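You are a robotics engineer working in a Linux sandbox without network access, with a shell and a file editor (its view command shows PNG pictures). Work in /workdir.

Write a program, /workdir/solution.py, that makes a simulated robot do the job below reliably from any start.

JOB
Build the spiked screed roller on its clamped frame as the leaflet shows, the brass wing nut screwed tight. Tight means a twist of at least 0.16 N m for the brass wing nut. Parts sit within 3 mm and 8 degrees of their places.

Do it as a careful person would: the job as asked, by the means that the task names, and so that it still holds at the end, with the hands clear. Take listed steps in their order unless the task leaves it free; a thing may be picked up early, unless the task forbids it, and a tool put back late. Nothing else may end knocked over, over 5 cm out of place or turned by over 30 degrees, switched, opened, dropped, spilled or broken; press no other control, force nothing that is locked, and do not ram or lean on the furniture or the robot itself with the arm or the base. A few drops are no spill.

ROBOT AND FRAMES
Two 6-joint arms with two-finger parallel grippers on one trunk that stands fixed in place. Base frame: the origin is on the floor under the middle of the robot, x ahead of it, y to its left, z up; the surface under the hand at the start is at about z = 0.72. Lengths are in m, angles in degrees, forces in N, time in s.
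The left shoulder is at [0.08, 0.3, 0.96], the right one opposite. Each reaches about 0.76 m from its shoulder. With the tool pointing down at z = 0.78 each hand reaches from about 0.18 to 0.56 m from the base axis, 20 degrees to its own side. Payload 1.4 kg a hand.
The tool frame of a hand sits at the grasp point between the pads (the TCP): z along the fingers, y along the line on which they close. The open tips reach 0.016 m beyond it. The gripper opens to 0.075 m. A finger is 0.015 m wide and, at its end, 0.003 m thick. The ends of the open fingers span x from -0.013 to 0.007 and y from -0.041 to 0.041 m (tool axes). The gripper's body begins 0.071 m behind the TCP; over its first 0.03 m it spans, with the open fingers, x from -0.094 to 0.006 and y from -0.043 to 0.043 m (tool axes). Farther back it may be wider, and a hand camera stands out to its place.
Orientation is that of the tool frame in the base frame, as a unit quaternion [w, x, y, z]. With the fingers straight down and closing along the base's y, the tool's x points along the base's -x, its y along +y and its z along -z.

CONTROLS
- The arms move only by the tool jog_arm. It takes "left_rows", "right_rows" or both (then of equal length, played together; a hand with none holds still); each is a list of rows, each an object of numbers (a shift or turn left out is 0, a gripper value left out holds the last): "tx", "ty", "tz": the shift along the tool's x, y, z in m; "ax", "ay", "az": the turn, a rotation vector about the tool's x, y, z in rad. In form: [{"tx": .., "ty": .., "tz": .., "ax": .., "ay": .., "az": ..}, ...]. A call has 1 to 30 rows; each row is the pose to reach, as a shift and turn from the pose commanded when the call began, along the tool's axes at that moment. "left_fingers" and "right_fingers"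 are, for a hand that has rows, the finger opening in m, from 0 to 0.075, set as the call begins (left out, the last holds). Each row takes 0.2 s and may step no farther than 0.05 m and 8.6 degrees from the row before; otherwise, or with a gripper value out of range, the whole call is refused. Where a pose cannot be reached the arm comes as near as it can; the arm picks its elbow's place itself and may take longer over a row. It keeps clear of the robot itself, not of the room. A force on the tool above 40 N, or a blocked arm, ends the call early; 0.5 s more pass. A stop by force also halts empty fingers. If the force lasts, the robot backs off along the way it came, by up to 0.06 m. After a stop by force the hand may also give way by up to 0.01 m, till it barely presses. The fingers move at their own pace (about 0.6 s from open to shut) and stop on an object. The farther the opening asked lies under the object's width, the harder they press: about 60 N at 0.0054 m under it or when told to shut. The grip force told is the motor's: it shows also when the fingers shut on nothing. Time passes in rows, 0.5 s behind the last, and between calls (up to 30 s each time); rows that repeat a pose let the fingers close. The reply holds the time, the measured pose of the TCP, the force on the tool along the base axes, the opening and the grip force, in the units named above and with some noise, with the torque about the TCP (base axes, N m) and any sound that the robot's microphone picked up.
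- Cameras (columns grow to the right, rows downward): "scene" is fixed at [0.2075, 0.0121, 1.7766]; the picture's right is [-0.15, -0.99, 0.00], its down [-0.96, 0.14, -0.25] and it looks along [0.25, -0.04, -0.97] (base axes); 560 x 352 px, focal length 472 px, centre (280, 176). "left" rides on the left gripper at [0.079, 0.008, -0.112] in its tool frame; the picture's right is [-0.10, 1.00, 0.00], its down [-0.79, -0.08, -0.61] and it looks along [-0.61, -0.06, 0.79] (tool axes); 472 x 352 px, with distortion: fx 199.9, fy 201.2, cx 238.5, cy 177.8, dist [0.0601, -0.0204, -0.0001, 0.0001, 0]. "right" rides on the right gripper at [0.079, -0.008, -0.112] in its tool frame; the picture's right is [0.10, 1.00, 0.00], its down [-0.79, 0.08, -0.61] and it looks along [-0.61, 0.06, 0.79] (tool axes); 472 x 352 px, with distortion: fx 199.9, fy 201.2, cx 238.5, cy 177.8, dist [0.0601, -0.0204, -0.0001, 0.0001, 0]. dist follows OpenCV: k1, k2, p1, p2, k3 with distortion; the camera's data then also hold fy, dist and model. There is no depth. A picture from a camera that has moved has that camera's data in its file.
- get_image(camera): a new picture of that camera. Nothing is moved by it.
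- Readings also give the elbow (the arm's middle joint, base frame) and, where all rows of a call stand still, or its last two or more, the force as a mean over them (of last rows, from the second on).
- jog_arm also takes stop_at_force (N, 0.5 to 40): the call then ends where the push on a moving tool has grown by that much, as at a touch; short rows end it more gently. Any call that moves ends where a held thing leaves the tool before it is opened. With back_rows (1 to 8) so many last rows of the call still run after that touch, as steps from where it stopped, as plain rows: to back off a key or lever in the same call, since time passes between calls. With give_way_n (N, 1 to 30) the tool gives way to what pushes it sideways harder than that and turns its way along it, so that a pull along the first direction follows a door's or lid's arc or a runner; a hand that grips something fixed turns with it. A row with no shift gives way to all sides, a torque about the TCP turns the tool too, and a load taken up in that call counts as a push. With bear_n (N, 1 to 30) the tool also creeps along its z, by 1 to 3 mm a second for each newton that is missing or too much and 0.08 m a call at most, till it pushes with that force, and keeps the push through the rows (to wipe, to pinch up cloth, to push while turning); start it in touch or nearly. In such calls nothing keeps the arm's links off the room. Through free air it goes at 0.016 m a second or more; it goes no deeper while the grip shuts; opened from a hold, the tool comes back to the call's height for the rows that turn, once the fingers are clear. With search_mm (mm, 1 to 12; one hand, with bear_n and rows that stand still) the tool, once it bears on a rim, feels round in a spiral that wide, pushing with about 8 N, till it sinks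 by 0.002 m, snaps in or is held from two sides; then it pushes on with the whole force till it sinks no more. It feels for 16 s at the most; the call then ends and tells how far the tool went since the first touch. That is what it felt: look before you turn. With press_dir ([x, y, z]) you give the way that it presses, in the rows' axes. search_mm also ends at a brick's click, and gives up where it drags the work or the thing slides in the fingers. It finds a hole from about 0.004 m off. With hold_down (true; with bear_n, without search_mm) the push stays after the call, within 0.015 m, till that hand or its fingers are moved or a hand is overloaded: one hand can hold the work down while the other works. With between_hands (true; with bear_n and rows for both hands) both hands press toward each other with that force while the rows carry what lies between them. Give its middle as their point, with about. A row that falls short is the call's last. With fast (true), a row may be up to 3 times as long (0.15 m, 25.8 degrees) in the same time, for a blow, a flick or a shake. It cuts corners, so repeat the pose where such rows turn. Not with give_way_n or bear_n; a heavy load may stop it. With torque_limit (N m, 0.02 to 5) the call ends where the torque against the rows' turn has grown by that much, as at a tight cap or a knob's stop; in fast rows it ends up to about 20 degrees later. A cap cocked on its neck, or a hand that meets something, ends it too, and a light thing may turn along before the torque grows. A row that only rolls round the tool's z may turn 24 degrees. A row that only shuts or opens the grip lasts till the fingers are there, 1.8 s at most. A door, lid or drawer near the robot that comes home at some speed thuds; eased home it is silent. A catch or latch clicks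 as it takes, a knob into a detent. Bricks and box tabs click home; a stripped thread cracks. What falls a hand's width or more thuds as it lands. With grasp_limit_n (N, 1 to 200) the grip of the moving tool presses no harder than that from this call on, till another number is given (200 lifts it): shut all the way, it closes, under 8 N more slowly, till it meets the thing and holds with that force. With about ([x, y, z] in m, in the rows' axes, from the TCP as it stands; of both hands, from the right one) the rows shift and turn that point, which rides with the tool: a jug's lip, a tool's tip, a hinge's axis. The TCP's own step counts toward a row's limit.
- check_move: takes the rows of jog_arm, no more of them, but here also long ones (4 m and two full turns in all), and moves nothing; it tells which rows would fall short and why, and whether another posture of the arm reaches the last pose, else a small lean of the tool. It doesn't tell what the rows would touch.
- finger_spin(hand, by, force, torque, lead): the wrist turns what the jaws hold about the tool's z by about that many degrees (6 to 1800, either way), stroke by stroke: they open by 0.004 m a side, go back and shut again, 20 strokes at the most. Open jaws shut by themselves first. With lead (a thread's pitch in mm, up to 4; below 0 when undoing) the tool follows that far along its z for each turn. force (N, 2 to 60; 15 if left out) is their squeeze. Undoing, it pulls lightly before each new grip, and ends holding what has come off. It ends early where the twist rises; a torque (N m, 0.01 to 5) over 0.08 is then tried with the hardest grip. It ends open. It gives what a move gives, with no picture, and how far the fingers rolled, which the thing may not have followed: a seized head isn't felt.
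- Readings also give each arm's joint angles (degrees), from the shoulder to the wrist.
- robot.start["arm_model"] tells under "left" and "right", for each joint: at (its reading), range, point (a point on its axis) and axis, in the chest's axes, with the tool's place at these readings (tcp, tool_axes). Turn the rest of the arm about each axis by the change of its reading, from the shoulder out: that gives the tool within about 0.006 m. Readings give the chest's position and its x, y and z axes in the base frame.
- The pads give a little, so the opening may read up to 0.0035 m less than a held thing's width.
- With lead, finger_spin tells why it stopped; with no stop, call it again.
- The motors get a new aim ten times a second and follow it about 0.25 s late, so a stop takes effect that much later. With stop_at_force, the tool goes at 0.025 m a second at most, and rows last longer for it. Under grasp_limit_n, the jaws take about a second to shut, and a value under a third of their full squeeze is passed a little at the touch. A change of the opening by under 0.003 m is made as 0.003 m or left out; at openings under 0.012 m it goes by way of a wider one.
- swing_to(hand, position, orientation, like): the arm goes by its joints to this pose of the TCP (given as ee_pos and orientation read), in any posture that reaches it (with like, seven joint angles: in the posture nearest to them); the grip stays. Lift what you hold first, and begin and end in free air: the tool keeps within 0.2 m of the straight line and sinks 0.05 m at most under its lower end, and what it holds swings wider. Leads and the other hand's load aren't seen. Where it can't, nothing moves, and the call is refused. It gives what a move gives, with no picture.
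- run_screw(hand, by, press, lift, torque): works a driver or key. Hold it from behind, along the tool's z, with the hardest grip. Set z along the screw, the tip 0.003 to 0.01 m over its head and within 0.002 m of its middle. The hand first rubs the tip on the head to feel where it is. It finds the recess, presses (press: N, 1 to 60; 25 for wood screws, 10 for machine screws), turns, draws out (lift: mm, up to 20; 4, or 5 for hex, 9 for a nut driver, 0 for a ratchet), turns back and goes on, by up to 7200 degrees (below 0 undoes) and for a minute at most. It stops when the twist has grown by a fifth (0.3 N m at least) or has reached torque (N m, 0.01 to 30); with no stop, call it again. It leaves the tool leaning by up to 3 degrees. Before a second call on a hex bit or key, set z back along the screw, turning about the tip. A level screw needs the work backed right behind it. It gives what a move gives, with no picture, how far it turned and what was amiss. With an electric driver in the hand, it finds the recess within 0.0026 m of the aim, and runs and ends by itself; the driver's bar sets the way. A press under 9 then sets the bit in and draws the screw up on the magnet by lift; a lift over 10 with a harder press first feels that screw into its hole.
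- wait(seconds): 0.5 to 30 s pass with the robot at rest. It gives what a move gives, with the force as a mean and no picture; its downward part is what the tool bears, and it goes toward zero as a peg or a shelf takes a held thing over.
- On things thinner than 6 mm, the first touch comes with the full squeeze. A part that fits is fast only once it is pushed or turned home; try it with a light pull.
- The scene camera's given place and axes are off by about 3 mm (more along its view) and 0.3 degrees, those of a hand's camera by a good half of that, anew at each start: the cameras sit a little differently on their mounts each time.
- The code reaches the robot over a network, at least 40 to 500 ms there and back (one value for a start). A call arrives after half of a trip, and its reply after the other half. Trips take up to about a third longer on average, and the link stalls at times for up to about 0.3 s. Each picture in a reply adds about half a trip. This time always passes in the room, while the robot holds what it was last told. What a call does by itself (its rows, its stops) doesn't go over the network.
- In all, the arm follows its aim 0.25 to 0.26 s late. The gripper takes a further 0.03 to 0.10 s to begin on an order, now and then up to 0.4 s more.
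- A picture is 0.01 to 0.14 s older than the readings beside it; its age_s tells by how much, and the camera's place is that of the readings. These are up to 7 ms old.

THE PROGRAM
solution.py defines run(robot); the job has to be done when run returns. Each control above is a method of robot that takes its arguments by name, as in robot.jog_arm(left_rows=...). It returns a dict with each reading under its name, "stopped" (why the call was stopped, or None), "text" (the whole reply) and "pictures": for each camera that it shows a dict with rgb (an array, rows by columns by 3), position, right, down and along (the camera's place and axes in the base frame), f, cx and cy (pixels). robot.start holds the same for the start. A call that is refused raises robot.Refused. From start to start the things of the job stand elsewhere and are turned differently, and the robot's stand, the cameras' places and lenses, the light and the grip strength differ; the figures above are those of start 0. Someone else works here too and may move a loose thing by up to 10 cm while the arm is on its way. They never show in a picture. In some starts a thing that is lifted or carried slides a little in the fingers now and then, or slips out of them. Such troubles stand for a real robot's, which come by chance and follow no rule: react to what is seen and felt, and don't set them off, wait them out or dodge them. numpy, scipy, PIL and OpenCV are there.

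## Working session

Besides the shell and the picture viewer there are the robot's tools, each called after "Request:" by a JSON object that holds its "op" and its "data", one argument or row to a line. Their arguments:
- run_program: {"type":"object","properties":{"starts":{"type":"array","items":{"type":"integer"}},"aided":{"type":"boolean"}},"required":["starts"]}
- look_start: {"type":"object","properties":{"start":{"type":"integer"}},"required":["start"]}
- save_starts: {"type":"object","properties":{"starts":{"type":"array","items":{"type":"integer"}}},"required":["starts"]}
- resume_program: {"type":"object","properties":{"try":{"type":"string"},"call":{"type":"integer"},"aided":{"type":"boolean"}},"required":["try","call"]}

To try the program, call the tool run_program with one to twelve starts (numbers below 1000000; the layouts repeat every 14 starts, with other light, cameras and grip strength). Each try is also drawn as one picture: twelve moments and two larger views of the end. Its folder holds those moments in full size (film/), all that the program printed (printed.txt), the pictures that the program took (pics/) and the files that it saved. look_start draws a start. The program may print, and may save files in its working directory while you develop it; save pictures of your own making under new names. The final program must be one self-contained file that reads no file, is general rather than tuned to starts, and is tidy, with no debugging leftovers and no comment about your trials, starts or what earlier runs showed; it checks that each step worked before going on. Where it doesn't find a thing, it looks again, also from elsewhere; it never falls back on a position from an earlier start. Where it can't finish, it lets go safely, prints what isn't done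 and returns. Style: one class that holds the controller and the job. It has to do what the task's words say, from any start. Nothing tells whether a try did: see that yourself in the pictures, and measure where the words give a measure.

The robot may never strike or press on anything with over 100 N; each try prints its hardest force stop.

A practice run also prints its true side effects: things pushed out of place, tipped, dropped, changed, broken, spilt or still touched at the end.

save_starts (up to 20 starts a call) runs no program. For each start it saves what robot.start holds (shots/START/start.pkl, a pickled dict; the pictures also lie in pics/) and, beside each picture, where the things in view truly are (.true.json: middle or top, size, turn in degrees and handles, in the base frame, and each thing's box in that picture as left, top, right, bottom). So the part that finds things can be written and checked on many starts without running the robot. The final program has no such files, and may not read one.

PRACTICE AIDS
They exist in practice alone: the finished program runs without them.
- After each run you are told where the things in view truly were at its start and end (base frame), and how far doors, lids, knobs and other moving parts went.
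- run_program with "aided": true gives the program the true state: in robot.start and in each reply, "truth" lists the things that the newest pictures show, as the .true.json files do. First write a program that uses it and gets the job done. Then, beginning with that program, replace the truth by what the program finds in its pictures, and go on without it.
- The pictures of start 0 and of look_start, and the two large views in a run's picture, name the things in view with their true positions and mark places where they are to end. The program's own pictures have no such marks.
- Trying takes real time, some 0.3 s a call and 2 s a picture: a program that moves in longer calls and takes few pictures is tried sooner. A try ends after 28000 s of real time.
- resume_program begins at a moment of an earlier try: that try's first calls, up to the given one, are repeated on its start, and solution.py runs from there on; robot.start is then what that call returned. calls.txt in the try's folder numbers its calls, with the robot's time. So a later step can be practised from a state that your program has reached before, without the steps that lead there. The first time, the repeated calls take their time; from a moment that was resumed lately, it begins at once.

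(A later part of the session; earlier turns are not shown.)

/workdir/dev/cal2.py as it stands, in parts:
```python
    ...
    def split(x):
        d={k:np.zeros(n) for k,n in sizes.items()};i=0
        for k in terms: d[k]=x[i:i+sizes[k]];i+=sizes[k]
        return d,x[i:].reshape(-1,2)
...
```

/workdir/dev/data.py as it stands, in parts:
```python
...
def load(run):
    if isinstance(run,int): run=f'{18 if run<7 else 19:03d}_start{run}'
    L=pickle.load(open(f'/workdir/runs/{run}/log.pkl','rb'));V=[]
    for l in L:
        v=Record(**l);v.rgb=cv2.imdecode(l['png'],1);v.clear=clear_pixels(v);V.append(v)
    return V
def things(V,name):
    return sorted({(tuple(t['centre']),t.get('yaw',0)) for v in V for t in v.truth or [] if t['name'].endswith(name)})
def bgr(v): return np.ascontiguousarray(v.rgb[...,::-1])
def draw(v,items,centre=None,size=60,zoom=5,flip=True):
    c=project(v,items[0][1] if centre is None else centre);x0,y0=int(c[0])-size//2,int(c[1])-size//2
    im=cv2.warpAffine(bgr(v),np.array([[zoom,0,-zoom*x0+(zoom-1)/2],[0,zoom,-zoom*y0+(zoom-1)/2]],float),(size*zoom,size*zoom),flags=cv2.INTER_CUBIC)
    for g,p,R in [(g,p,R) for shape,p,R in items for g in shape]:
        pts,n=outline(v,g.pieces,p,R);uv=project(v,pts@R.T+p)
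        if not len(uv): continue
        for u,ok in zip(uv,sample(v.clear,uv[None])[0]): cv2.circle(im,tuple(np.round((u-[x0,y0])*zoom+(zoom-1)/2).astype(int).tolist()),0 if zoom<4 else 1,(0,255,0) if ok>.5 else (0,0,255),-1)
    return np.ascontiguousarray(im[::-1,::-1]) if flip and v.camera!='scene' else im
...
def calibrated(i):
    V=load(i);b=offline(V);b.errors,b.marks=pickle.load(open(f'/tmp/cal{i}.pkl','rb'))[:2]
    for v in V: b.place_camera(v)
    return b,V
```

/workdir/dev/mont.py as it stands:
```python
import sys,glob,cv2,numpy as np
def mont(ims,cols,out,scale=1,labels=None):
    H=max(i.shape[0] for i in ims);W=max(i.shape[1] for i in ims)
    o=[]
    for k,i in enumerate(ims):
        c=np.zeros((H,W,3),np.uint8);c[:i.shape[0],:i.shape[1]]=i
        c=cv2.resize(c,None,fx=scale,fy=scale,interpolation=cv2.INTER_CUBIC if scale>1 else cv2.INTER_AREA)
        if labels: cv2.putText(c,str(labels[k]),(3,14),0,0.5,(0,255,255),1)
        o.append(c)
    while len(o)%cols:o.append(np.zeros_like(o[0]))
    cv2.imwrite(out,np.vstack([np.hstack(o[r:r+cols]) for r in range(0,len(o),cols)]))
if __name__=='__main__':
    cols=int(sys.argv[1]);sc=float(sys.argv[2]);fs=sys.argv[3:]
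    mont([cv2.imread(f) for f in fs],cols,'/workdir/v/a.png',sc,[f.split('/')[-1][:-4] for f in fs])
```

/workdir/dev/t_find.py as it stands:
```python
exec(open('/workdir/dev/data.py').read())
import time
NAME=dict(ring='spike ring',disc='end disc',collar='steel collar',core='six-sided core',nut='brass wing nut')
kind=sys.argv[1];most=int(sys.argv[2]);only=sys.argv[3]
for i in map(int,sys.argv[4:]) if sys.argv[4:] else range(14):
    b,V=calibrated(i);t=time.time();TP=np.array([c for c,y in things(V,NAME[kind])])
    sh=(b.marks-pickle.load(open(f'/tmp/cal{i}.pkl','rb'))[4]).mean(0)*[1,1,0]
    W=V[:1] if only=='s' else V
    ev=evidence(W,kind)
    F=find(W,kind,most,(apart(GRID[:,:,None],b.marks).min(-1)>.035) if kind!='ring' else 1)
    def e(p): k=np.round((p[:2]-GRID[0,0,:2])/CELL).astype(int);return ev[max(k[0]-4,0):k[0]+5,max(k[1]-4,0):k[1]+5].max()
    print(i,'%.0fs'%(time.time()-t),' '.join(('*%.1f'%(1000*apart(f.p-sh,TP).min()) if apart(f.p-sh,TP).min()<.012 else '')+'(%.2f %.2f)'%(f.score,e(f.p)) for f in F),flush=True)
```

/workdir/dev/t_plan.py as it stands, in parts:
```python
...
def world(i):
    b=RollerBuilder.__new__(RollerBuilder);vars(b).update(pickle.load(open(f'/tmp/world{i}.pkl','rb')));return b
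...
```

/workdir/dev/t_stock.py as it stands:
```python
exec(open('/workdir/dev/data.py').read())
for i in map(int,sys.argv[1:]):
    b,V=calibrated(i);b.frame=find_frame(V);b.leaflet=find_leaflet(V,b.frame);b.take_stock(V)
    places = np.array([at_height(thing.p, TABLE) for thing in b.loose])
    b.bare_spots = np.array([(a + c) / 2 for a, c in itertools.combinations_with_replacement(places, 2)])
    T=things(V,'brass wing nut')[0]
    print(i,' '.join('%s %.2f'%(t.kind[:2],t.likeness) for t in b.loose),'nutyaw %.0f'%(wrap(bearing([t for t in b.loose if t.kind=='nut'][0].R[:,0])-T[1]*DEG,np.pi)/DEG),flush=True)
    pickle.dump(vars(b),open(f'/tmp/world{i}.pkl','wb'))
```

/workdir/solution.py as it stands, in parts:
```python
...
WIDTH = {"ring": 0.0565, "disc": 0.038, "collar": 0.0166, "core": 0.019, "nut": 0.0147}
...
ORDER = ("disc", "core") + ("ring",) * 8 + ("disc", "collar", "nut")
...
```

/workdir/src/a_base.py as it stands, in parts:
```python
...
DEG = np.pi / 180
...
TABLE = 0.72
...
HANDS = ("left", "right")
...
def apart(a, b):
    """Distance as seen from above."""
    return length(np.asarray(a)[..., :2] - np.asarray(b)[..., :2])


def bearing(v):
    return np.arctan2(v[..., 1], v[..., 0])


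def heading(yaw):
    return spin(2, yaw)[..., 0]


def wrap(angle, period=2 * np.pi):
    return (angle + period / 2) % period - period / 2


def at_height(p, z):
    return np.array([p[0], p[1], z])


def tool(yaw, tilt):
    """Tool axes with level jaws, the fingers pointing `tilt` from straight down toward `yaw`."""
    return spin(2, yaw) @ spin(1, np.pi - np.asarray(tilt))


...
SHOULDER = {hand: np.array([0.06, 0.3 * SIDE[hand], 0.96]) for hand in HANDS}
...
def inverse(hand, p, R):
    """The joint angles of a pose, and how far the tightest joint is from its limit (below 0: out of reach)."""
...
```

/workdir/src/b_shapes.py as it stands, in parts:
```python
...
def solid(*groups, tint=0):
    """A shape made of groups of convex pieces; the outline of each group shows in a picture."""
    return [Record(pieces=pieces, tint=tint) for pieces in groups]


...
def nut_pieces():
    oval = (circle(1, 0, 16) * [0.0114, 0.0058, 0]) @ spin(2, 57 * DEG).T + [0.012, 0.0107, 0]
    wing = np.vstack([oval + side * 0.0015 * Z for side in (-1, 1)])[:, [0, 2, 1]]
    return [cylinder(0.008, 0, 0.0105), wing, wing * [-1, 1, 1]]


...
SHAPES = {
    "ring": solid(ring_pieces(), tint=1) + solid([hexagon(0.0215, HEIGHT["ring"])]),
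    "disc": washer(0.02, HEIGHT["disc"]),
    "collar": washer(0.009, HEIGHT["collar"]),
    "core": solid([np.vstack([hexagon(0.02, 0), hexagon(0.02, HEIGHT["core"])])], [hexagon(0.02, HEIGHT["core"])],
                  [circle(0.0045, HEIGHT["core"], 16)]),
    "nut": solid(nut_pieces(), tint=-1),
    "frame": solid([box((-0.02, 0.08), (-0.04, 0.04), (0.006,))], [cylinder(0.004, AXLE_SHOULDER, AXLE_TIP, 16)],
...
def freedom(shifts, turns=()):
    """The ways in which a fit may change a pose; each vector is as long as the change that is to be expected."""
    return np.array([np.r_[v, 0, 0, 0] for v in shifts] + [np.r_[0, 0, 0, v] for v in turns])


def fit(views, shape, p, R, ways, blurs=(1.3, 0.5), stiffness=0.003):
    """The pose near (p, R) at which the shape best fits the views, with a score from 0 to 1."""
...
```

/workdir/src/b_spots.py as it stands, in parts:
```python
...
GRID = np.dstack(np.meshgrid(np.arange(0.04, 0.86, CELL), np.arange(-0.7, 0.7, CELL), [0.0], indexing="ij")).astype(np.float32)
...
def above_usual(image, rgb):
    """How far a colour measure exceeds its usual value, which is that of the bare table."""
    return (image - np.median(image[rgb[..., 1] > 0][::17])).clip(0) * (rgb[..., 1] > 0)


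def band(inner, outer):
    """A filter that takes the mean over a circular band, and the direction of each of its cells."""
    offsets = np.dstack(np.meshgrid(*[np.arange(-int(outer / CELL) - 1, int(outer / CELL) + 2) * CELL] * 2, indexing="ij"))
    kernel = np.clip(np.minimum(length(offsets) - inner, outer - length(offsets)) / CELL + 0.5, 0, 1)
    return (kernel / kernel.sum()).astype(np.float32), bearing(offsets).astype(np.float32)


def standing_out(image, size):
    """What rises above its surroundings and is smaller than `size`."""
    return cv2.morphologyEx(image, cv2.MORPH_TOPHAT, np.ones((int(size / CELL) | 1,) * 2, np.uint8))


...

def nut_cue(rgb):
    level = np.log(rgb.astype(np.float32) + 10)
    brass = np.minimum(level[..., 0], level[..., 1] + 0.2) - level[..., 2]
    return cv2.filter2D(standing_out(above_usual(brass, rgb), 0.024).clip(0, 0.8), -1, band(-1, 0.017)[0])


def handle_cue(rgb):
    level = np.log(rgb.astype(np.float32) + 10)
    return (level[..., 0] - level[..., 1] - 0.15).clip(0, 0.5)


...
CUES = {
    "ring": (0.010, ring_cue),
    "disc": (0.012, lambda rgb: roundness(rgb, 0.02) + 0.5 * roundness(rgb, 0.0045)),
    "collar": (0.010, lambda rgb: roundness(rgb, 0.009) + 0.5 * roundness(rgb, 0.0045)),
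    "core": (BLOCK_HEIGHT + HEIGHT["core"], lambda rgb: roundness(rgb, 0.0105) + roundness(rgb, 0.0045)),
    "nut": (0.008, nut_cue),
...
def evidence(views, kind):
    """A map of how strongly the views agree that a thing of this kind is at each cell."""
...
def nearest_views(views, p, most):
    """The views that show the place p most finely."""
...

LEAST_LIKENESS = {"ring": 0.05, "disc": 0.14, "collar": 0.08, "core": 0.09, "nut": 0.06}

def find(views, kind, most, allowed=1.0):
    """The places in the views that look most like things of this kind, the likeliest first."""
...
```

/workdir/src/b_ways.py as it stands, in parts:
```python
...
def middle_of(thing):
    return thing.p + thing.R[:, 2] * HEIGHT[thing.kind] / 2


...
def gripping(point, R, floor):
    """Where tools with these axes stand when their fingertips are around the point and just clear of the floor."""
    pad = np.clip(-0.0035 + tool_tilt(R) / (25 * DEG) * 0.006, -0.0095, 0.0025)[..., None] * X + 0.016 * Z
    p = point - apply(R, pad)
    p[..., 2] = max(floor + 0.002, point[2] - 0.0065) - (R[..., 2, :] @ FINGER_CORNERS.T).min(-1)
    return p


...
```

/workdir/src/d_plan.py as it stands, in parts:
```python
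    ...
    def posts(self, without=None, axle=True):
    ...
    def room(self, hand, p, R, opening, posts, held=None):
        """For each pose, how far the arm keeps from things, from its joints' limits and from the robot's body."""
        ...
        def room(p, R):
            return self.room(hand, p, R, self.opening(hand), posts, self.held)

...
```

View /workdir/v/a.png

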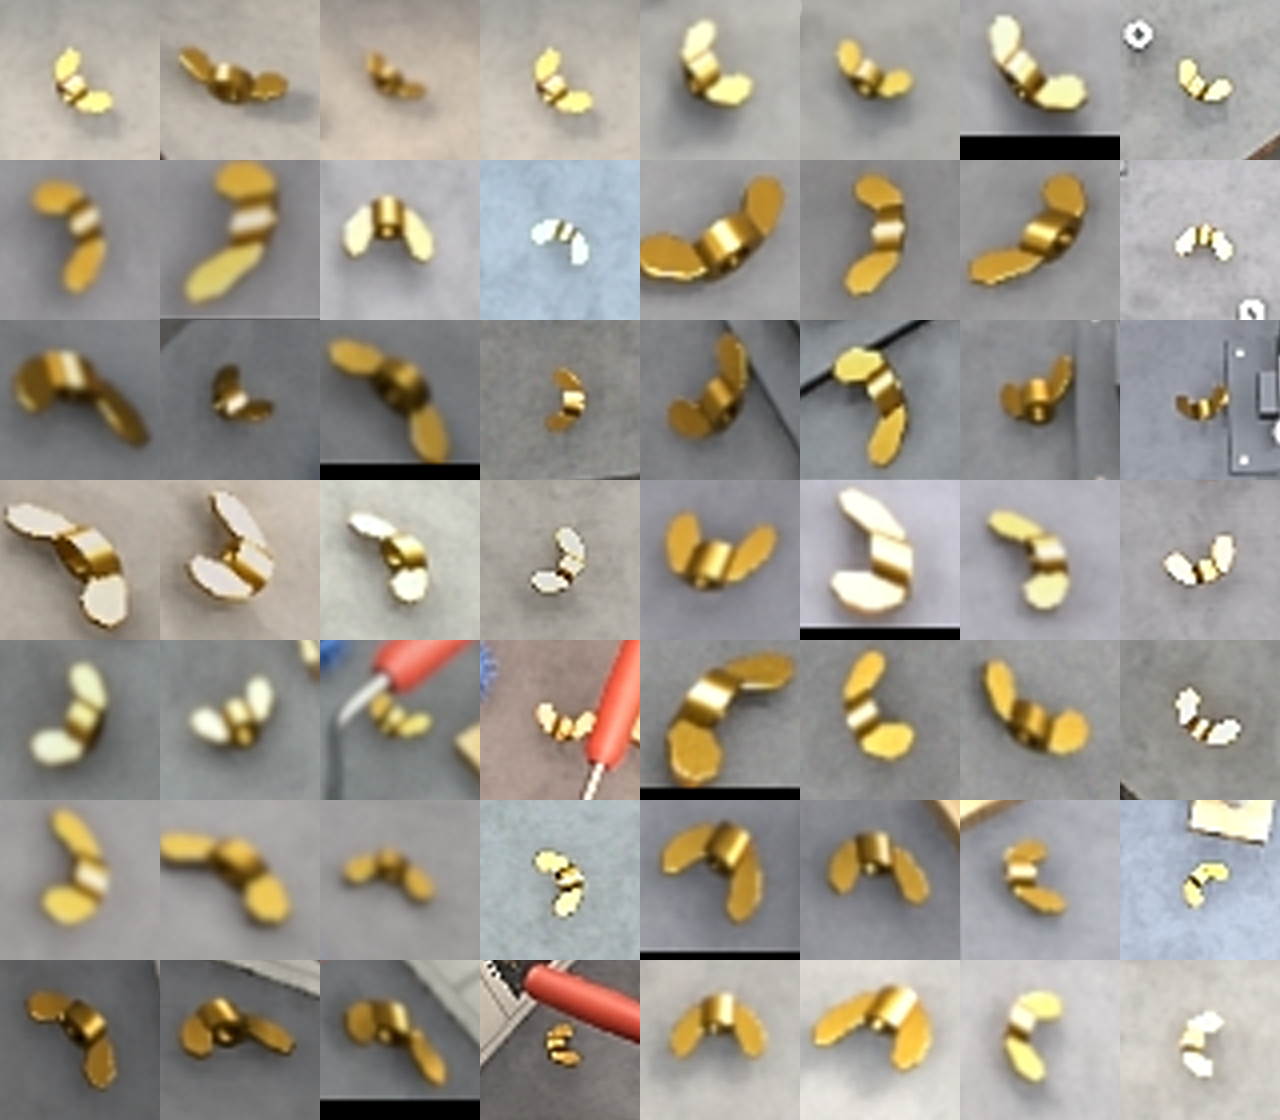

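```bash
cd /workdir; python - <<'E'
import re
s=open('src/b_shapes.py').read()
s=s.replace('"nut": solid(nut_pieces(), tint=-1),','"nut": solid(nut_pieces(), tint=-1) + solid(nut_pieces()),')
open('src/b_shapes.py','w').write(s)
s=open('src/b_spots.py').read()
old=s[s.index('def nut_cue'):s.index('def handle_cue')]
new='''def nut_cue(rgb):
    """Brass, or its glare, in a small patch with none around it."""
    level = np.log(rgb.astype(np.float32) + 10)
    brass = above_usual(np.minimum(level[..., 0], level[..., 1] + 0.2) - level[..., 2], rgb).clip(0, 0.8)
    shine = np.maximum(standing_out(brass, 0.024), 0.5 * standing_out(above_usual(level[..., 1], rgb), 0.024))
    return cv2.filter2D(shine, -1, band(-1, 0.017)[0]) - 0.5 * cv2.filter2D(brass, -1, band(0.025, 0.031)[0])


'''
s=s.replace(old,new)
open('src/b_spots.py','w').write(s)
E
(python dev/t_find.py nut 5 m 0 1 2 3 4 5 6 > /tmp/o1 &  python dev/t_find.py nut 5 m 7 8 9 10 11 12 13 > /tmp/o2; wait); cat /tmp/o1 /tmp/o2
```

```text
0 5s (0.50 0.27) (0.37 0.11) (0.41 0.09) (0.18 0.08) (0.09 0.08)
1 5s *9.6(0.48 0.37) (0.40 0.10) (0.21 0.07) (0.15 0.09) (0.15 0.07)
2 5s *11.8(0.42 0.30) (0.40 0.08) (0.28 0.11) (0.33 0.06) (0.11 0.06)
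3 5s *10.5(0.52 0.30) (0.35 0.09) (0.21 0.10) (0.15 0.07) (0.13 0.07)
4 5s *10.3(0.43 0.38) (0.41 0.11) (0.32 0.10) (0.14 0.12) (0.14 0.10)
5 5s *9.1(0.53 0.43) (0.39 0.11) (0.24 0.11) (0.25 0.10) (0.14 0.09)
6 5s (0.38 0.18) *9.0(0.26 0.24) (0.41 0.14) (0.32 0.15) (0.28 0.12)
7 5s *9.0(0.44 0.26) (0.35 0.08) (0.35 0.09) (0.24 0.10) (0.20 0.09)
8 4s *10.5(0.41 0.29) (0.33 0.11) (0.30 0.05) (0.26 0.05)
9 5s *10.1(0.53 0.36) (0.34 0.12) (0.28 0.14) (0.09 0.08) (0.08 0.09)
10 5s *10.7(0.46 0.40) (0.42 0.12) (0.35 0.13) (0.22 0.09) (0.18 0.09)
11 5s (0.53 0.35) (0.36 0.08) (0.41 0.06) (0.23 0.06) (0.12 0.06)
12 5s *11.2(0.55 0.38) (0.32 0.13) (0.37 0.10) (0.22 0.09) (0.11 0.09)
13 5s (0.44 0.29) (0.37 0.14) (0.41 0.10) (0.34 0.12) (0.22 0.08)
```

```bash
cd /workdir; cat > dev/t_nut2.py <<'E'
exec(open('/workdir/dev/data.py').read())
rows=[]
for i in map(int,sys.argv[1:]):
    b,V=calibrated(i)
    F=find(V,'nut',5,(apart(GRID[:,:,None],b.marks).min(-1)>.035))
    for f in F[:3]:
        N=nearest_views(V,at_height(f.p,TABLE),6)
        print(i,f.p*1000,f.score,f.likeness,[round(fit([v],SHAPES['nut'],f.p,f.R,freedom([1e-5*X]),(0.5,)).score,2) for v in N],[round(fit([v],SHAPES['nut'],f.p,f.R,freedom([1e-3*X,1e-3*Y]),(0.9,0.5,)).score,2) for v in N])
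        rows.append(np.hstack([draw(v,[(SHAPES['nut'][:1],f.p,f.R)],middle_of(f),40,5) for v in N]))
cv2.imwrite('v/a.png',np.vstack(rows))
E
python dev/t_nut2.py 6 13
```

```text
6 [ 529.52 -312.04  720.  ] 0.37542063541017284 0.06828840114220504 [np.float64(0.23), np.float64(0.39), np.float64(0.45), np.float64(0.44), np.float64(0.32), np.float64(0.42)] [np.float64(0.23), np.float64(0.4), np.float64(0.46), np.float64(0.48), np.float64(0.39), np.float64(0.43)]
6 [ 331.84 -199.18  728.  ] 0.2624733996949611 0.06405886805573696 [np.float64(0.34), np.float64(0.23), np.float64(0.23), np.float64(0.26), np.float64(0.12), np.float64(0.32)] [np.float64(0.35), np.float64(0.26), np.float64(0.24), np.float64(0.26), np.float64(0.14), np.float64(0.33)]
6 [ 608.46 -377.53  732.18] 0.4053744443920975 0.05513738322895152 [np.float64(0.21), np.float64(0.39), np.float64(0.48), np.float64(0.53), np.float64(0.43), np.float64(0.27)] [np.float64(0.24), np.float64(0.39), np.float64(0.5), np.float64(0.53), np.float64(0.44), np.float64(0.31)]
13 [ 383.04 -143.09  728.  ] 0.44064654818147264 0.1296452766769442 [np.float64(0.53), np.float64(0.36), np.float64(0.51), np.float64(0.38), np.float64(0.25), np.float64(0.43)] [np.float64(0.53), np.float64(0.37), np.float64(0.54), np.float64(0.39), np.float64(0.28), np.float64(0.43)]
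13 [ 641.3  -348.36  732.18] 0.3736239000466112 0.051485931464933424 [np.float64(0.0), np.float64(0.18), np.float64(0.21), np.float64(0.44), np.float64(0.46), np.float64(0.43)] [np.float64(0.01), np.float64(0.18), np.float64(0.29), np.float64(0.44), np.float64(0.47), np.float64(0.44)]
13 [ 654.06 -425.33  732.18] 0.4086381883662822 0.04289936832525589 [np.float64(0.23), np.float64(0.44), np.float64(0.51), np.float64(0.45), np.float64(0.46), np.float64(0.3)] [np.float64(0.3), np.float64(0.46), np.float64(0.53), np.float64(0.46), np.float64(0.5), np.float64(0.36)]
```

View /workdir/v/a.png

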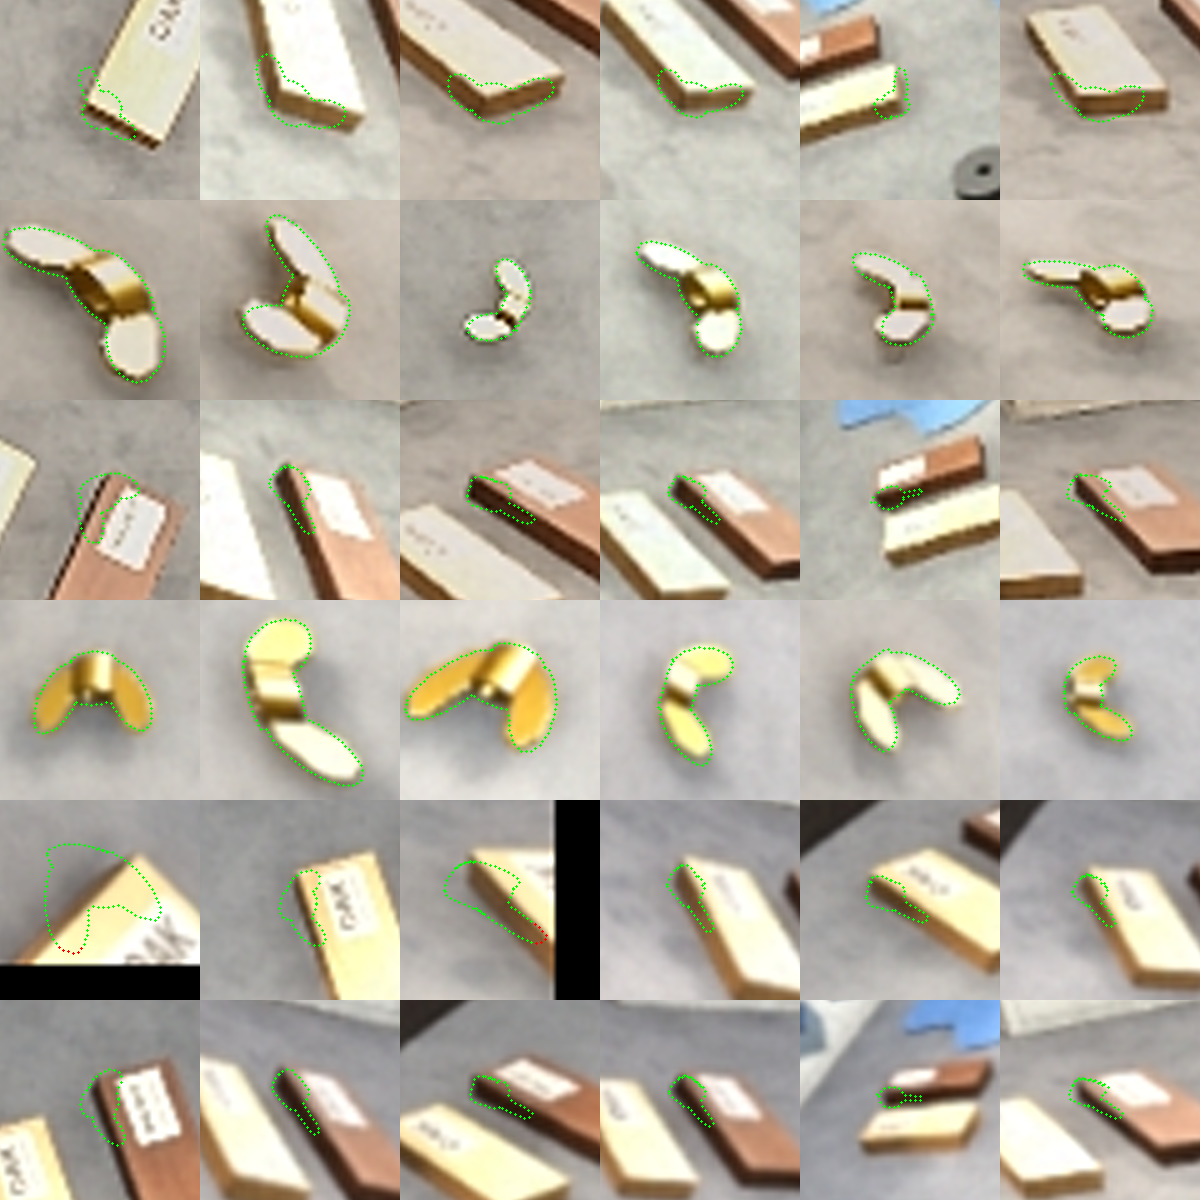

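```bash
cd /workdir; cat > dev/t_cue.py <<'E'
exec(open('/workdir/dev/data.py').read())
def mk(floor,glare,pen,pen2):
    def cue(rgb):
        level = np.log(rgb.astype(np.float32) + 10)
        brass = above_usual(np.minimum(level[..., 0], level[..., 1] + 0.05) - level[..., 2], rgb)
        bright= above_usual(level[..., 1], rgb)
        shine = np.maximum(standing_out((brass-floor).clip(0,.8), 0.024), glare * standing_out(bright, 0.024))
        inside=rgb[...,1]>0
        odd=abs(level-np.median(level[inside][::17],0)).max(-1).clip(0,.4)*inside
        return cv2.filter2D(shine, -1, band(-1, 0.017)[0]) - cv2.filter2D(pen*brass.clip(0,.8)+pen2*odd, -1, band(0.025, 0.031)[0])
    return cue
VAR=[(0,0,0,0),(0.3,0,0,0),(0.5,0,0,0),(0.3,0.3,.5,0),(0,0.5,1,0),(0,.5,.5,.5),(0.2,.3,.5,.3)]
for i in map(int,sys.argv[1:]):
    b,V=calibrated(i);T=things(V,'brass wing nut')[0];sh=(b.marks-pickle.load(open(f'/tmp/cal{i}.pkl','rb'))[4]).mean(0)*[1,1,0]
    p=np.array(T[0])+sh;near=apart(GRID,p)<.012;far=(apart(GRID,p)>.04)&(GRID[...,0]>.15)&(GRID[...,0]<.72)&(abs(GRID[...,1])<.5)
    out=[]
    for v in VAR:
        CUES['nut']=(0.008,mk(*v));e=evidence(V,'nut');out.append('%.2f/%.2f'%(e[near].max(),e[far].max()))
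    print(i,*out,flush=True)
E
(python dev/t_cue.py 0 1 2 3 4 5 6 > /tmp/o1 &  python dev/t_cue.py 7 8 9 10 11 12 13 > /tmp/o2; wait); cat /tmp/o1 /tmp/o2
```

```text
0 0.25/0.12 0.11/0.06 0.05/0.00 0.11/0.03 0.22/0.05 0.10/-0.01 0.08/-0.01
1 0.33/0.12 0.17/0.07 0.09/0.01 0.19/0.05 0.33/0.09 0.22/-0.01 0.17/-0.01
2 0.27/0.10 0.11/0.06 0.05/0.00 0.12/0.02 0.27/0.05 0.17/-0.03 0.10/-0.02
3 0.27/0.10 0.12/0.04 0.06/0.00 0.14/0.03 0.28/0.05 0.21/-0.00 0.14/-0.00
4 0.34/0.11 0.17/0.05 0.09/0.00 0.18/0.05 0.35/0.08 0.30/-0.02 0.20/-0.01
5 0.39/0.13 0.23/0.09 0.13/0.03 0.23/0.03 0.39/0.04 0.33/-0.01 0.24/-0.01
6 0.18/0.16 0.09/0.05 0.05/0.01 0.12/0.03 0.21/0.10 0.12/0.03 0.09/-0.01
7 0.23/0.09 0.08/0.03 0.04/0.00 0.10/0.02 0.23/0.04 0.16/-0.02 0.09/-0.01
8 0.27/0.10 0.10/0.12 0.03/0.09 0.11/0.05 0.25/0.05 0.20/-0.01 0.12/-0.01
9 0.33/0.14 0.18/0.06 0.10/0.01 0.19/0.03 0.34/0.07 0.26/0.01 0.18/-0.01
10 0.34/0.14 0.18/0.07 0.08/0.03 0.18/0.03 0.34/0.06 0.27/0.00 0.19/-0.01
11 0.33/0.11 0.15/0.08 0.07/0.02 0.16/0.03 0.32/0.04 0.26/-0.01 0.17/-0.01
12 0.35/0.14 0.20/0.08 0.11/0.01 0.19/0.04 0.33/0.08 0.27/-0.00 0.20/-0.01
13 0.26/0.13 0.11/0.04 0.06/0.00 0.12/0.03 0.26/0.08 0.12/0.01 0.08/-0.01
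```

```bash
cd /workdir; python - <<'E'
s=open('src/b_spots.py').read()
old=s[s.index('def nut_cue'):s.index('def handle_cue')]
new='''def nut_cue(rgb):
    """Brass, or its glare, in a small patch with bare table around it."""
    level = np.log(rgb.astype(np.float32) + 10)
    brass = above_usual(np.minimum(level[..., 0], level[..., 1] + 0.05) - level[..., 2], rgb).clip(0, 0.8)
    bright, dark = (above_usual(sign * level[..., 1], rgb) for sign in (1, -1))
    patch = np.maximum(standing_out(brass, 0.024), 0.5 * standing_out(bright, 0.024))
    around = 0.8 * brass + 0.25 * (bright + dark).clip(0, 0.4)
    return cv2.filter2D(patch, -1, band(-1, 0.017)[0]) - cv2.filter2D(around, -1, band(0.025, 0.031)[0])


'''
s=s.replace(old,new).replace('"nut": 0.06}','"nut": 0.025}')
open('src/b_spots.py','w').write(s)
E
(python dev/t_stock.py 0 1 2 3 4 5 6 > /tmp/o1 &  python dev/t_stock.py 7 8 9 10 11 12 13 > /tmp/o2; wait); cat /tmp/o1 /tmp/o2
```

```text
0 ri 0.25 ri 0.24 ri 0.24 ri 0.23 ri 0.21 ri 0.21 ri 0.20 ri 0.18 co 0.50 di 0.40 di 0.36 nu 0.08 co 0.23 nutyaw 1
1 ri 0.28 ri 0.27 ri 0.25 ri 0.23 ri 0.21 ri 0.20 ri 0.20 ri 0.18 co 0.47 di 0.44 di 0.38 nu 0.13 co 0.38 nutyaw -2
2 ri 0.25 ri 0.22 ri 0.21 ri 0.20 ri 0.20 ri 0.20 ri 0.19 ri 0.16 co 0.26 di 0.33 di 0.31 nu 0.09 co 0.29 nutyaw 0
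3 ri 0.23 ri 0.23 ri 0.22 ri 0.22 ri 0.22 ri 0.19 ri 0.16 ri 0.14 co 0.44 di 0.36 di 0.23 nu 0.13 co 0.31 nutyaw 2
4 ri 0.23 ri 0.22 ri 0.22 ri 0.22 ri 0.21 ri 0.20 ri 0.19 ri 0.18 co 0.32 di 0.43 di 0.42 nu 0.14 co 0.28 nutyaw -3
5 ri 0.28 ri 0.27 ri 0.26 ri 0.24 ri 0.24 ri 0.24 ri 0.23 ri 0.22 co 0.41 di 0.52 di 0.43 nu 0.19 co 0.44 nutyaw 7
6 ri 0.26 ri 0.24 ri 0.24 ri 0.24 ri 0.23 ri 0.22 ri 0.21 ri 0.19 co 0.30 di 0.46 di 0.37 nu 0.05 co 0.44 nutyaw 4
7 ri 0.25 ri 0.22 ri 0.21 ri 0.21 ri 0.20 ri 0.20 ri 0.19 ri 0.16 co 0.41 di 0.48 di 0.27 nu 0.09 co 0.33 nutyaw -4
8 ri 0.20 ri 0.19 ri 0.19 ri 0.19 ri 0.19 ri 0.18 ri 0.17 ri 0.14 co 0.17 di 0.31 di 0.26 nu 0.09 co 0.33 nutyaw -2
9 ri 0.26 ri 0.25 ri 0.25 ri 0.24 ri 0.23 ri 0.23 ri 0.22 ri 0.21 co 0.47 di 0.45 di 0.30 nu 0.16 co 0.38 nutyaw 2
10 ri 0.29 ri 0.27 ri 0.26 ri 0.24 ri 0.24 ri 0.23 ri 0.21 ri 0.20 co 0.35 di 0.45 di 0.43 nu 0.14 co 0.32 nutyaw 2
11 ri 0.25 ri 0.25 ri 0.24 ri 0.24 ri 0.22 ri 0.21 ri 0.19 ri 0.17 co 0.44 di 0.43 di 0.39 nu 0.16 co 0.35 nutyaw 2
12 ri 0.25 ri 0.24 ri 0.24 ri 0.23 ri 0.23 ri 0.23 ri 0.22 ri 0.22 co 0.25 di 0.40 di 0.32 nu 0.17 co 0.13 nutyaw 0
13 ri 0.25 ri 0.25 ri 0.23 ri 0.21 ri 0.21 ri 0.20 ri 0.18 ri 0.18 co 0.34 di 0.46 di 0.46 nu 0.08 co 0.34 nutyaw 2
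```

```bash
cd /workdir; (python dev/t_plan.py 0 1 2 3 4 5 6 > /tmp/o1 2>&1 &  python dev/t_plan.py 7 8 9 10 11 12 13 > /tmp/o2 2>&1; wait); cat /tmp/o1 /tmp/o2
```

```text
0 48s diR45/4 coR45/0 riR45/3 riR45/2 riR45/2 riR45/1 riR45/1 riL30/1 riL35/1 riL50/4 diL45/1 coR20/1 nuR[shift]10/13>1 nuR[raise]-20/1>1 nuR40/1
1 57s diR45/3 coR45/1 riR45/3 riR45/2 riR45/2 riR45/1 riR45/1 riR45/1 riR45/2 riL45/2 diR20/1 coR30/1 nuR[raise]-20/1>1 nuR35/1
2 56s diR40/4 coR45/4 riR45/3 riR45/2 riR45/2 riR45/1 riR45/1 riL30/1 riL30/1 riL45/1 diL45/1 coL45/1 nuL[raise]-20/4>1 nuL35/1
3 57s diR45/4 coR45/0 riR45/3 riR45/2 riR40/2 riR45/2 riR45/1 riR30/1 riL45/2 riR45/3 diR30/1 coR45/1 nuR[raise]-20/9>1 nuR20/1
4 41s diL45/4 coL45/1 riL45/3 riL45/2 riL45/2 riL45/1 riL45/1 riL35/1 riL20/1 ring NONE [207.  40.] diL45/1 coL45/1 nuL[raise]-20/1>1 nuL20/1
5 40s diR45/3 coR45/0 riR45/3 riR45/2 riR45/2 riR45/1 riR45/1 riL35/2 riL45/1 riL45/2 diL45/1 coR20/1 nuL[shift]45/17>1 nuL[raise]-20/1>1 nuL35/1
6 43s diR45/4 coR45/1 riR45/3 riR45/2 riR45/2 riR45/1 riL45/1 riL45/1 riL45/1 riL45/3 diL35/1 coL35/1 nuR[raise]-20/2>1 nuR35/1
7 41s diR45/4 coR45/0 riR45/3 riR45/2 riR45/2 riR45/1 riR45/1 riR45/1 riL50/4 riL50/4 disc NONE [171. -32.] coR20/2 nuR[raise]-20/5>1 nuR35/1
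8 59s diR45/3 coR45/4 riR45/3 riR45/2 riR45/2 riR45/1 riR45/1 riR35/1 riR20/1 riR45/2 diR45/1 coR45/1 nuR[shift]-25/13>1 nuR[raise]-25/1>1 nuR35/1
9 61s diR45/4 coR45/1 riR45/3 riR45/2 riR45/2 riR45/1 riL45/1 riL40/1 riL45/1 riL45/1 diR50/4 coR45/1 nuR[raise]-20/1>1 nuR35/1
10 55s diR45/4 coR45/0 riR45/3 riR45/2 riR45/2 riR45/1 riR45/1 riR45/1 riL30/1 riL30/1 diL30/1 coL30/1 nuR[raise]-20/3>1 nuR35/1
11 60s diR45/3 coR45/1 riR45/3 riR45/2 riR45/2 riR45/1 riR45/1 riR35/1 riR45/2 riR45/1 diR30/1 coR30/1 nuR[shift]45/13>1 nuR[raise]-20/1>1 nuR45/1
12 45s diR45/4 coR45/1 riR45/3 riR45/2 riR45/2 riR45/1 riR45/1 riR30/1 riR10/2 riR50/3 diR10/1 coL50/9 nuR[shift]50/17>2 nuR[raise]-20/1>1 nuR20/1
13 37s diR45/4 coR45/1 riR45/3 riR45/2 riR45/2 riR45/1 riL45/1 riL45/1 riL35/1 riL45/2 diL30/1 coL45/1 nuL[shift]45/13>1 nuL[raise]-20/1>1 nuL35/1
```

```bash
cd /workdir; cat > dev/t_hard.py <<'E'
exec(open('/workdir/dev/t_plan.py').read().split("if __name__")[0])
ims=[]
for i,kind,at in ((4,'ring',(.207,.04)),(7,'disc',(.171,-.032)),(12,'collar',(.172,-.146))):
    b=world(i);th=min((t for t in b.loose if t.kind==kind),key=lambda t:apart((t.p-b.frame.p)@b.frame.R,np.r_[at,0]))
    print(i,kind,th.p*1000,'frame',b.frame.p*1000,bearing(b.frame.R[:,0])/DEG,'leaflet',(b.leaflet.p-b.frame.p)@b.frame.R*1000,[round(float(apart(th.p,SHOULDER[h])),3) for h in HANDS])
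    b.loose=[th];b.built=list(ORDER[:9])
    for hand in HANDS:
        yaws,tilts=(a.ravel() for a in np.meshgrid(np.arange(0,360,4)*DEG,np.arange(-25,66,5)*DEG))
        R=tool(yaws,tilts);p=gripping(th.p,R,TABLE);ok=inverse(hand,p,R)[1]>-6*DEG
        if not ok.any(): print(hand,'none');continue
        r=b.room(hand,p[ok],R[ok],WIDTH[kind]+LEEWAY,b.posts(th))
        m=np.minimum(r.things*1000,r.joints/DEG)
        for k in np.argsort(-m)[:5]: print('  ',hand,'yaw %.0f tilt %.0f things %.1f joints %.1f'%(wrap(yaws[ok][k])/DEG,tilts[ok][k]/DEG,r.things[k]*1000,r.joints[k]/DEG))
    V=load(i);ims.append(cv2.resize(bgr(V[0]),None,fx=1.3,fy=1.3))
cv2.imwrite('v/a.png',np.vstack(ims))
E
python dev/t_hard.py
```

```text
4 ring [664.65 138.21 720.  ] frame [457.37  99.17 720.  ] -0.1670179192656433 leaflet [270.42  35.     0.  ] [0.626, 0.747]
   left yaw -64 tilt 55 things -1.3 joints 32.5
   left yaw -60 tilt 55 things -1.3 joints 42.7
   left yaw -72 tilt 55 things -1.3 joints 2.6
   left yaw -68 tilt 55 things -1.3 joints 18.3
   left yaw -56 tilt 55 things -3.3 joints 46.9
right none
7 disc [629.14 -83.97 720.  ] frame [458.17 -51.21 720.  ] -0.4004951683407188 leaflet [243.83 -72.67   0.  ] [0.687, 0.609]
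   left yaw -60 tilt 55 things -16.1 joints 20.2
   left yaw -64 tilt 55 things -17.5 joints 12.7
   left yaw -68 tilt 60 things -18.1 joints 19.1
   left yaw -72 tilt 60 things -18.1 joints 8.8
   left yaw -64 tilt 60 things -18.4 joints 28.2
   right yaw 80 tilt 50 things 0.1 joints 11.8
   right yaw -104 tilt -25 things 18.8 joints -1.1
   right yaw 76 tilt 55 things -1.3 joints 37.3
   right yaw 72 tilt 55 things -1.3 joints 40.8
   right yaw 68 tilt 55 things -1.3 joints 43.4
12 collar [ 172.09 -145.94  720.  ] frame [ 395.61 -110.36  720.  ] -45.01433244659062 leaflet [265.69 -40.95   0.  ] [0.46, 0.191]
   left yaw -96 tilt 25 things 74.3 joints 73.2
   left yaw -100 tilt 25 things 74.3 joints 73.1
   left yaw -92 tilt 25 things 74.3 joints 72.9
   left yaw -104 tilt 25 things 74.3 joints 72.8
   left yaw -88 tilt 25 things 74.3 joints 72.6
   right yaw 56 tilt -20 things 48.2 joints 47.6
   right yaw 52 tilt -20 things 48.2 joints 47.5
   right yaw 60 tilt -20 things 48.2 joints 47.5
   right yaw 48 tilt -20 things 48.2 joints 47.4
   right yaw 64 tilt -20 things 48.2 joints 47.4
```

View /workdir/v/a.png

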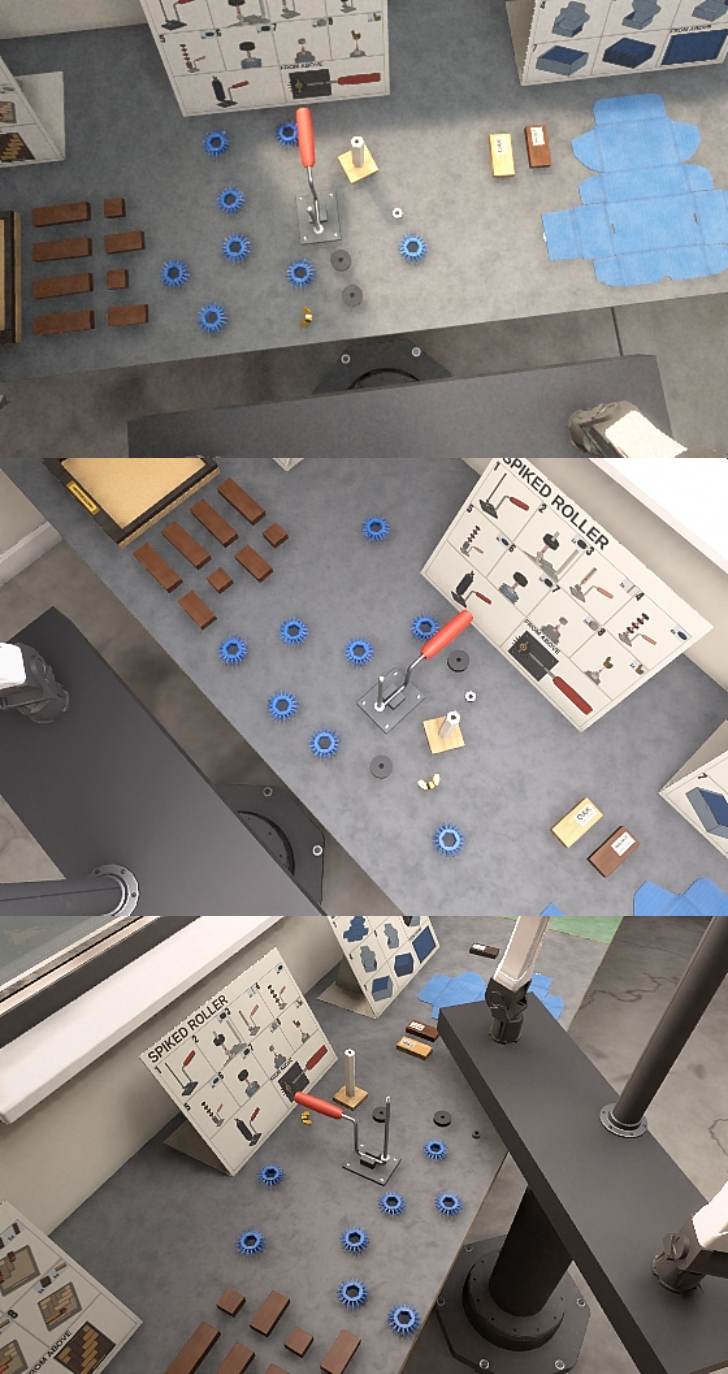

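```bash
cd /workdir; cat > dev/t_hard.py <<'E'
exec(open('/workdir/dev/t_plan.py').read().split("if __name__")[0])
for i,kind,at,hand in ((4,'ring',(.207,.04),'left'),(7,'disc',(.171,-.032),'right')):
    b=world(i);th=min((t for t in b.loose if t.kind==kind),key=lambda t:apart((t.p-b.frame.p)@b.frame.R,np.r_[at,0]))
    b.loose=[th];b.built=list(ORDER[:9])
    for short,side,opening in ((0,0,WIDTH[kind]+.014),(0,0,WIDTH[kind]+.008),(.006,0,WIDTH[kind]+.008),(.010,0,WIDTH[kind]+.008),(.014,0,WIDTH[kind]+.004),(0,0,0.0),(0,.018,.028),(0,-.018,.028)):
        yaws,tilts=(a.ravel() for a in np.meshgrid(np.arange(0,360,2)*DEG,np.r_[-35,-30,-25,-20,30,40,45,50,52]*DEG))
        R=tool(yaws,tilts);p=gripping(th.p-short*heading(yaws)+side*R[:,:,1],R,TABLE) if False else gripping(th.p,R,TABLE)-short*heading(yaws)*np.sign(tilts)[:,None]+side*R[:,:,1];ok=inverse(hand,p,R)[1]>-6*DEG
        r=b.room(hand,p[ok],R[ok],opening,b.posts(th))
        m=np.minimum(r.things*1000,r.joints/DEG)
        print(kind,short,side,round(opening,3),' | '.join('yaw %.0f tilt %.0f things %.1f joints %.1f'%(wrap(yaws[ok][k])/DEG,tilts[ok][k]/DEG,r.things[k]*1000,r.joints[k]/DEG) for k in np.argsort(-m)[:3]))
E
python dev/t_hard.py
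```

```text
ring 0 0 0.071 yaw -70 tilt 52 things 2.0 joints 4.0 | yaw -68 tilt 52 things 0.3 joints 11.3 | yaw 112 tilt -35 things 18.8 joints -0.1
ring 0 0 0.065 yaw -70 tilt 52 things 2.7 joints 4.0 | yaw -68 tilt 52 things 1.2 joints 11.3 | yaw 112 tilt -35 things 20.4 joints -0.1
ring 0.006 0 0.065 yaw -68 tilt 52 things 6.9 joints 14.2 | yaw -70 tilt 52 things 6.9 joints 6.6 | yaw -66 tilt 52 things 5.3 joints 21.4
ring 0.01 0 0.065 yaw -66 tilt 52 things 6.9 joints 23.5 | yaw -70 tilt 52 things 6.9 joints 8.2 | yaw -68 tilt 52 things 6.9 joints 16.0
ring 0.014 0 0.06 yaw -68 tilt 50 things 11.3 joints 13.2 | yaw -66 tilt 50 things 9.8 joints 20.6 | yaw -64 tilt 50 things 8.3 joints 27.7
ring 0 0 0.0 yaw -66 tilt 50 things 9.8 joints 13.1 | yaw -64 tilt 50 things 9.4 joints 19.5 | yaw -62 tilt 50 things 8.5 joints 25.6
ring 0 0.018 0.028 yaw -46 tilt 50 things 10.7 joints 45.0 | yaw -48 tilt 50 things 10.6 joints 42.7 | yaw -60 tilt 50 things 10.6 joints 12.1
ring 0 -0.018 0.028 yaw -74 tilt 52 things 5.8 joints 11.2 | yaw -72 tilt 52 things 4.2 joints 18.6 | yaw -76 tilt 52 things 6.9 joints 3.4
disc 0 0 0.052 yaw 82 tilt 52 things 5.2 joints 7.5 | yaw -100 tilt -35 things 20.4 joints 4.1 | yaw 80 tilt 52 things 3.9 joints 15.6
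disc 0 0 0.046 yaw 82 tilt 52 things 6.1 joints 7.5 | yaw 80 tilt 52 things 5.0 joints 15.6 | yaw -100 tilt -35 things 20.4 joints 4.1
disc 0.006 0 0.046 yaw 74 tilt 52 things 6.9 joints 40.5 | yaw 78 tilt 52 things 6.9 joints 25.6 | yaw 76 tilt 52 things 6.9 joints 33.3
disc 0.01 0 0.046 yaw 80 tilt 50 things 10.5 joints 15.0 | yaw 78 tilt 50 things 9.3 joints 23.0 | yaw 76 tilt 50 things 8.1 joints 30.6
disc 0.014 0 0.042 yaw 76 tilt 50 things 12.3 joints 32.2 | yaw 80 tilt 50 things 12.3 joints 16.2 | yaw 78 tilt 50 things 12.3 joints 24.3
disc 0 0 0.0 yaw 82 tilt 52 things 6.9 joints 7.5 | yaw 80 tilt 52 things 6.9 joints 15.6 | yaw 74 tilt 52 things 6.9 joints 38.0
disc 0 0.018 0.028 yaw 86 tilt 52 things 6.9 joints 13.7 | yaw 84 tilt 52 things 6.3 joints 22.1 | yaw 88 tilt 52 things 6.9 joints 5.0
disc 0 -0.018 0.028 yaw -96 tilt -35 things 15.8 joints 8.5 | yaw 70 tilt 52 things 6.9 joints 31.2 | yaw 74 tilt 52 things 6.9 joints 16.7
```

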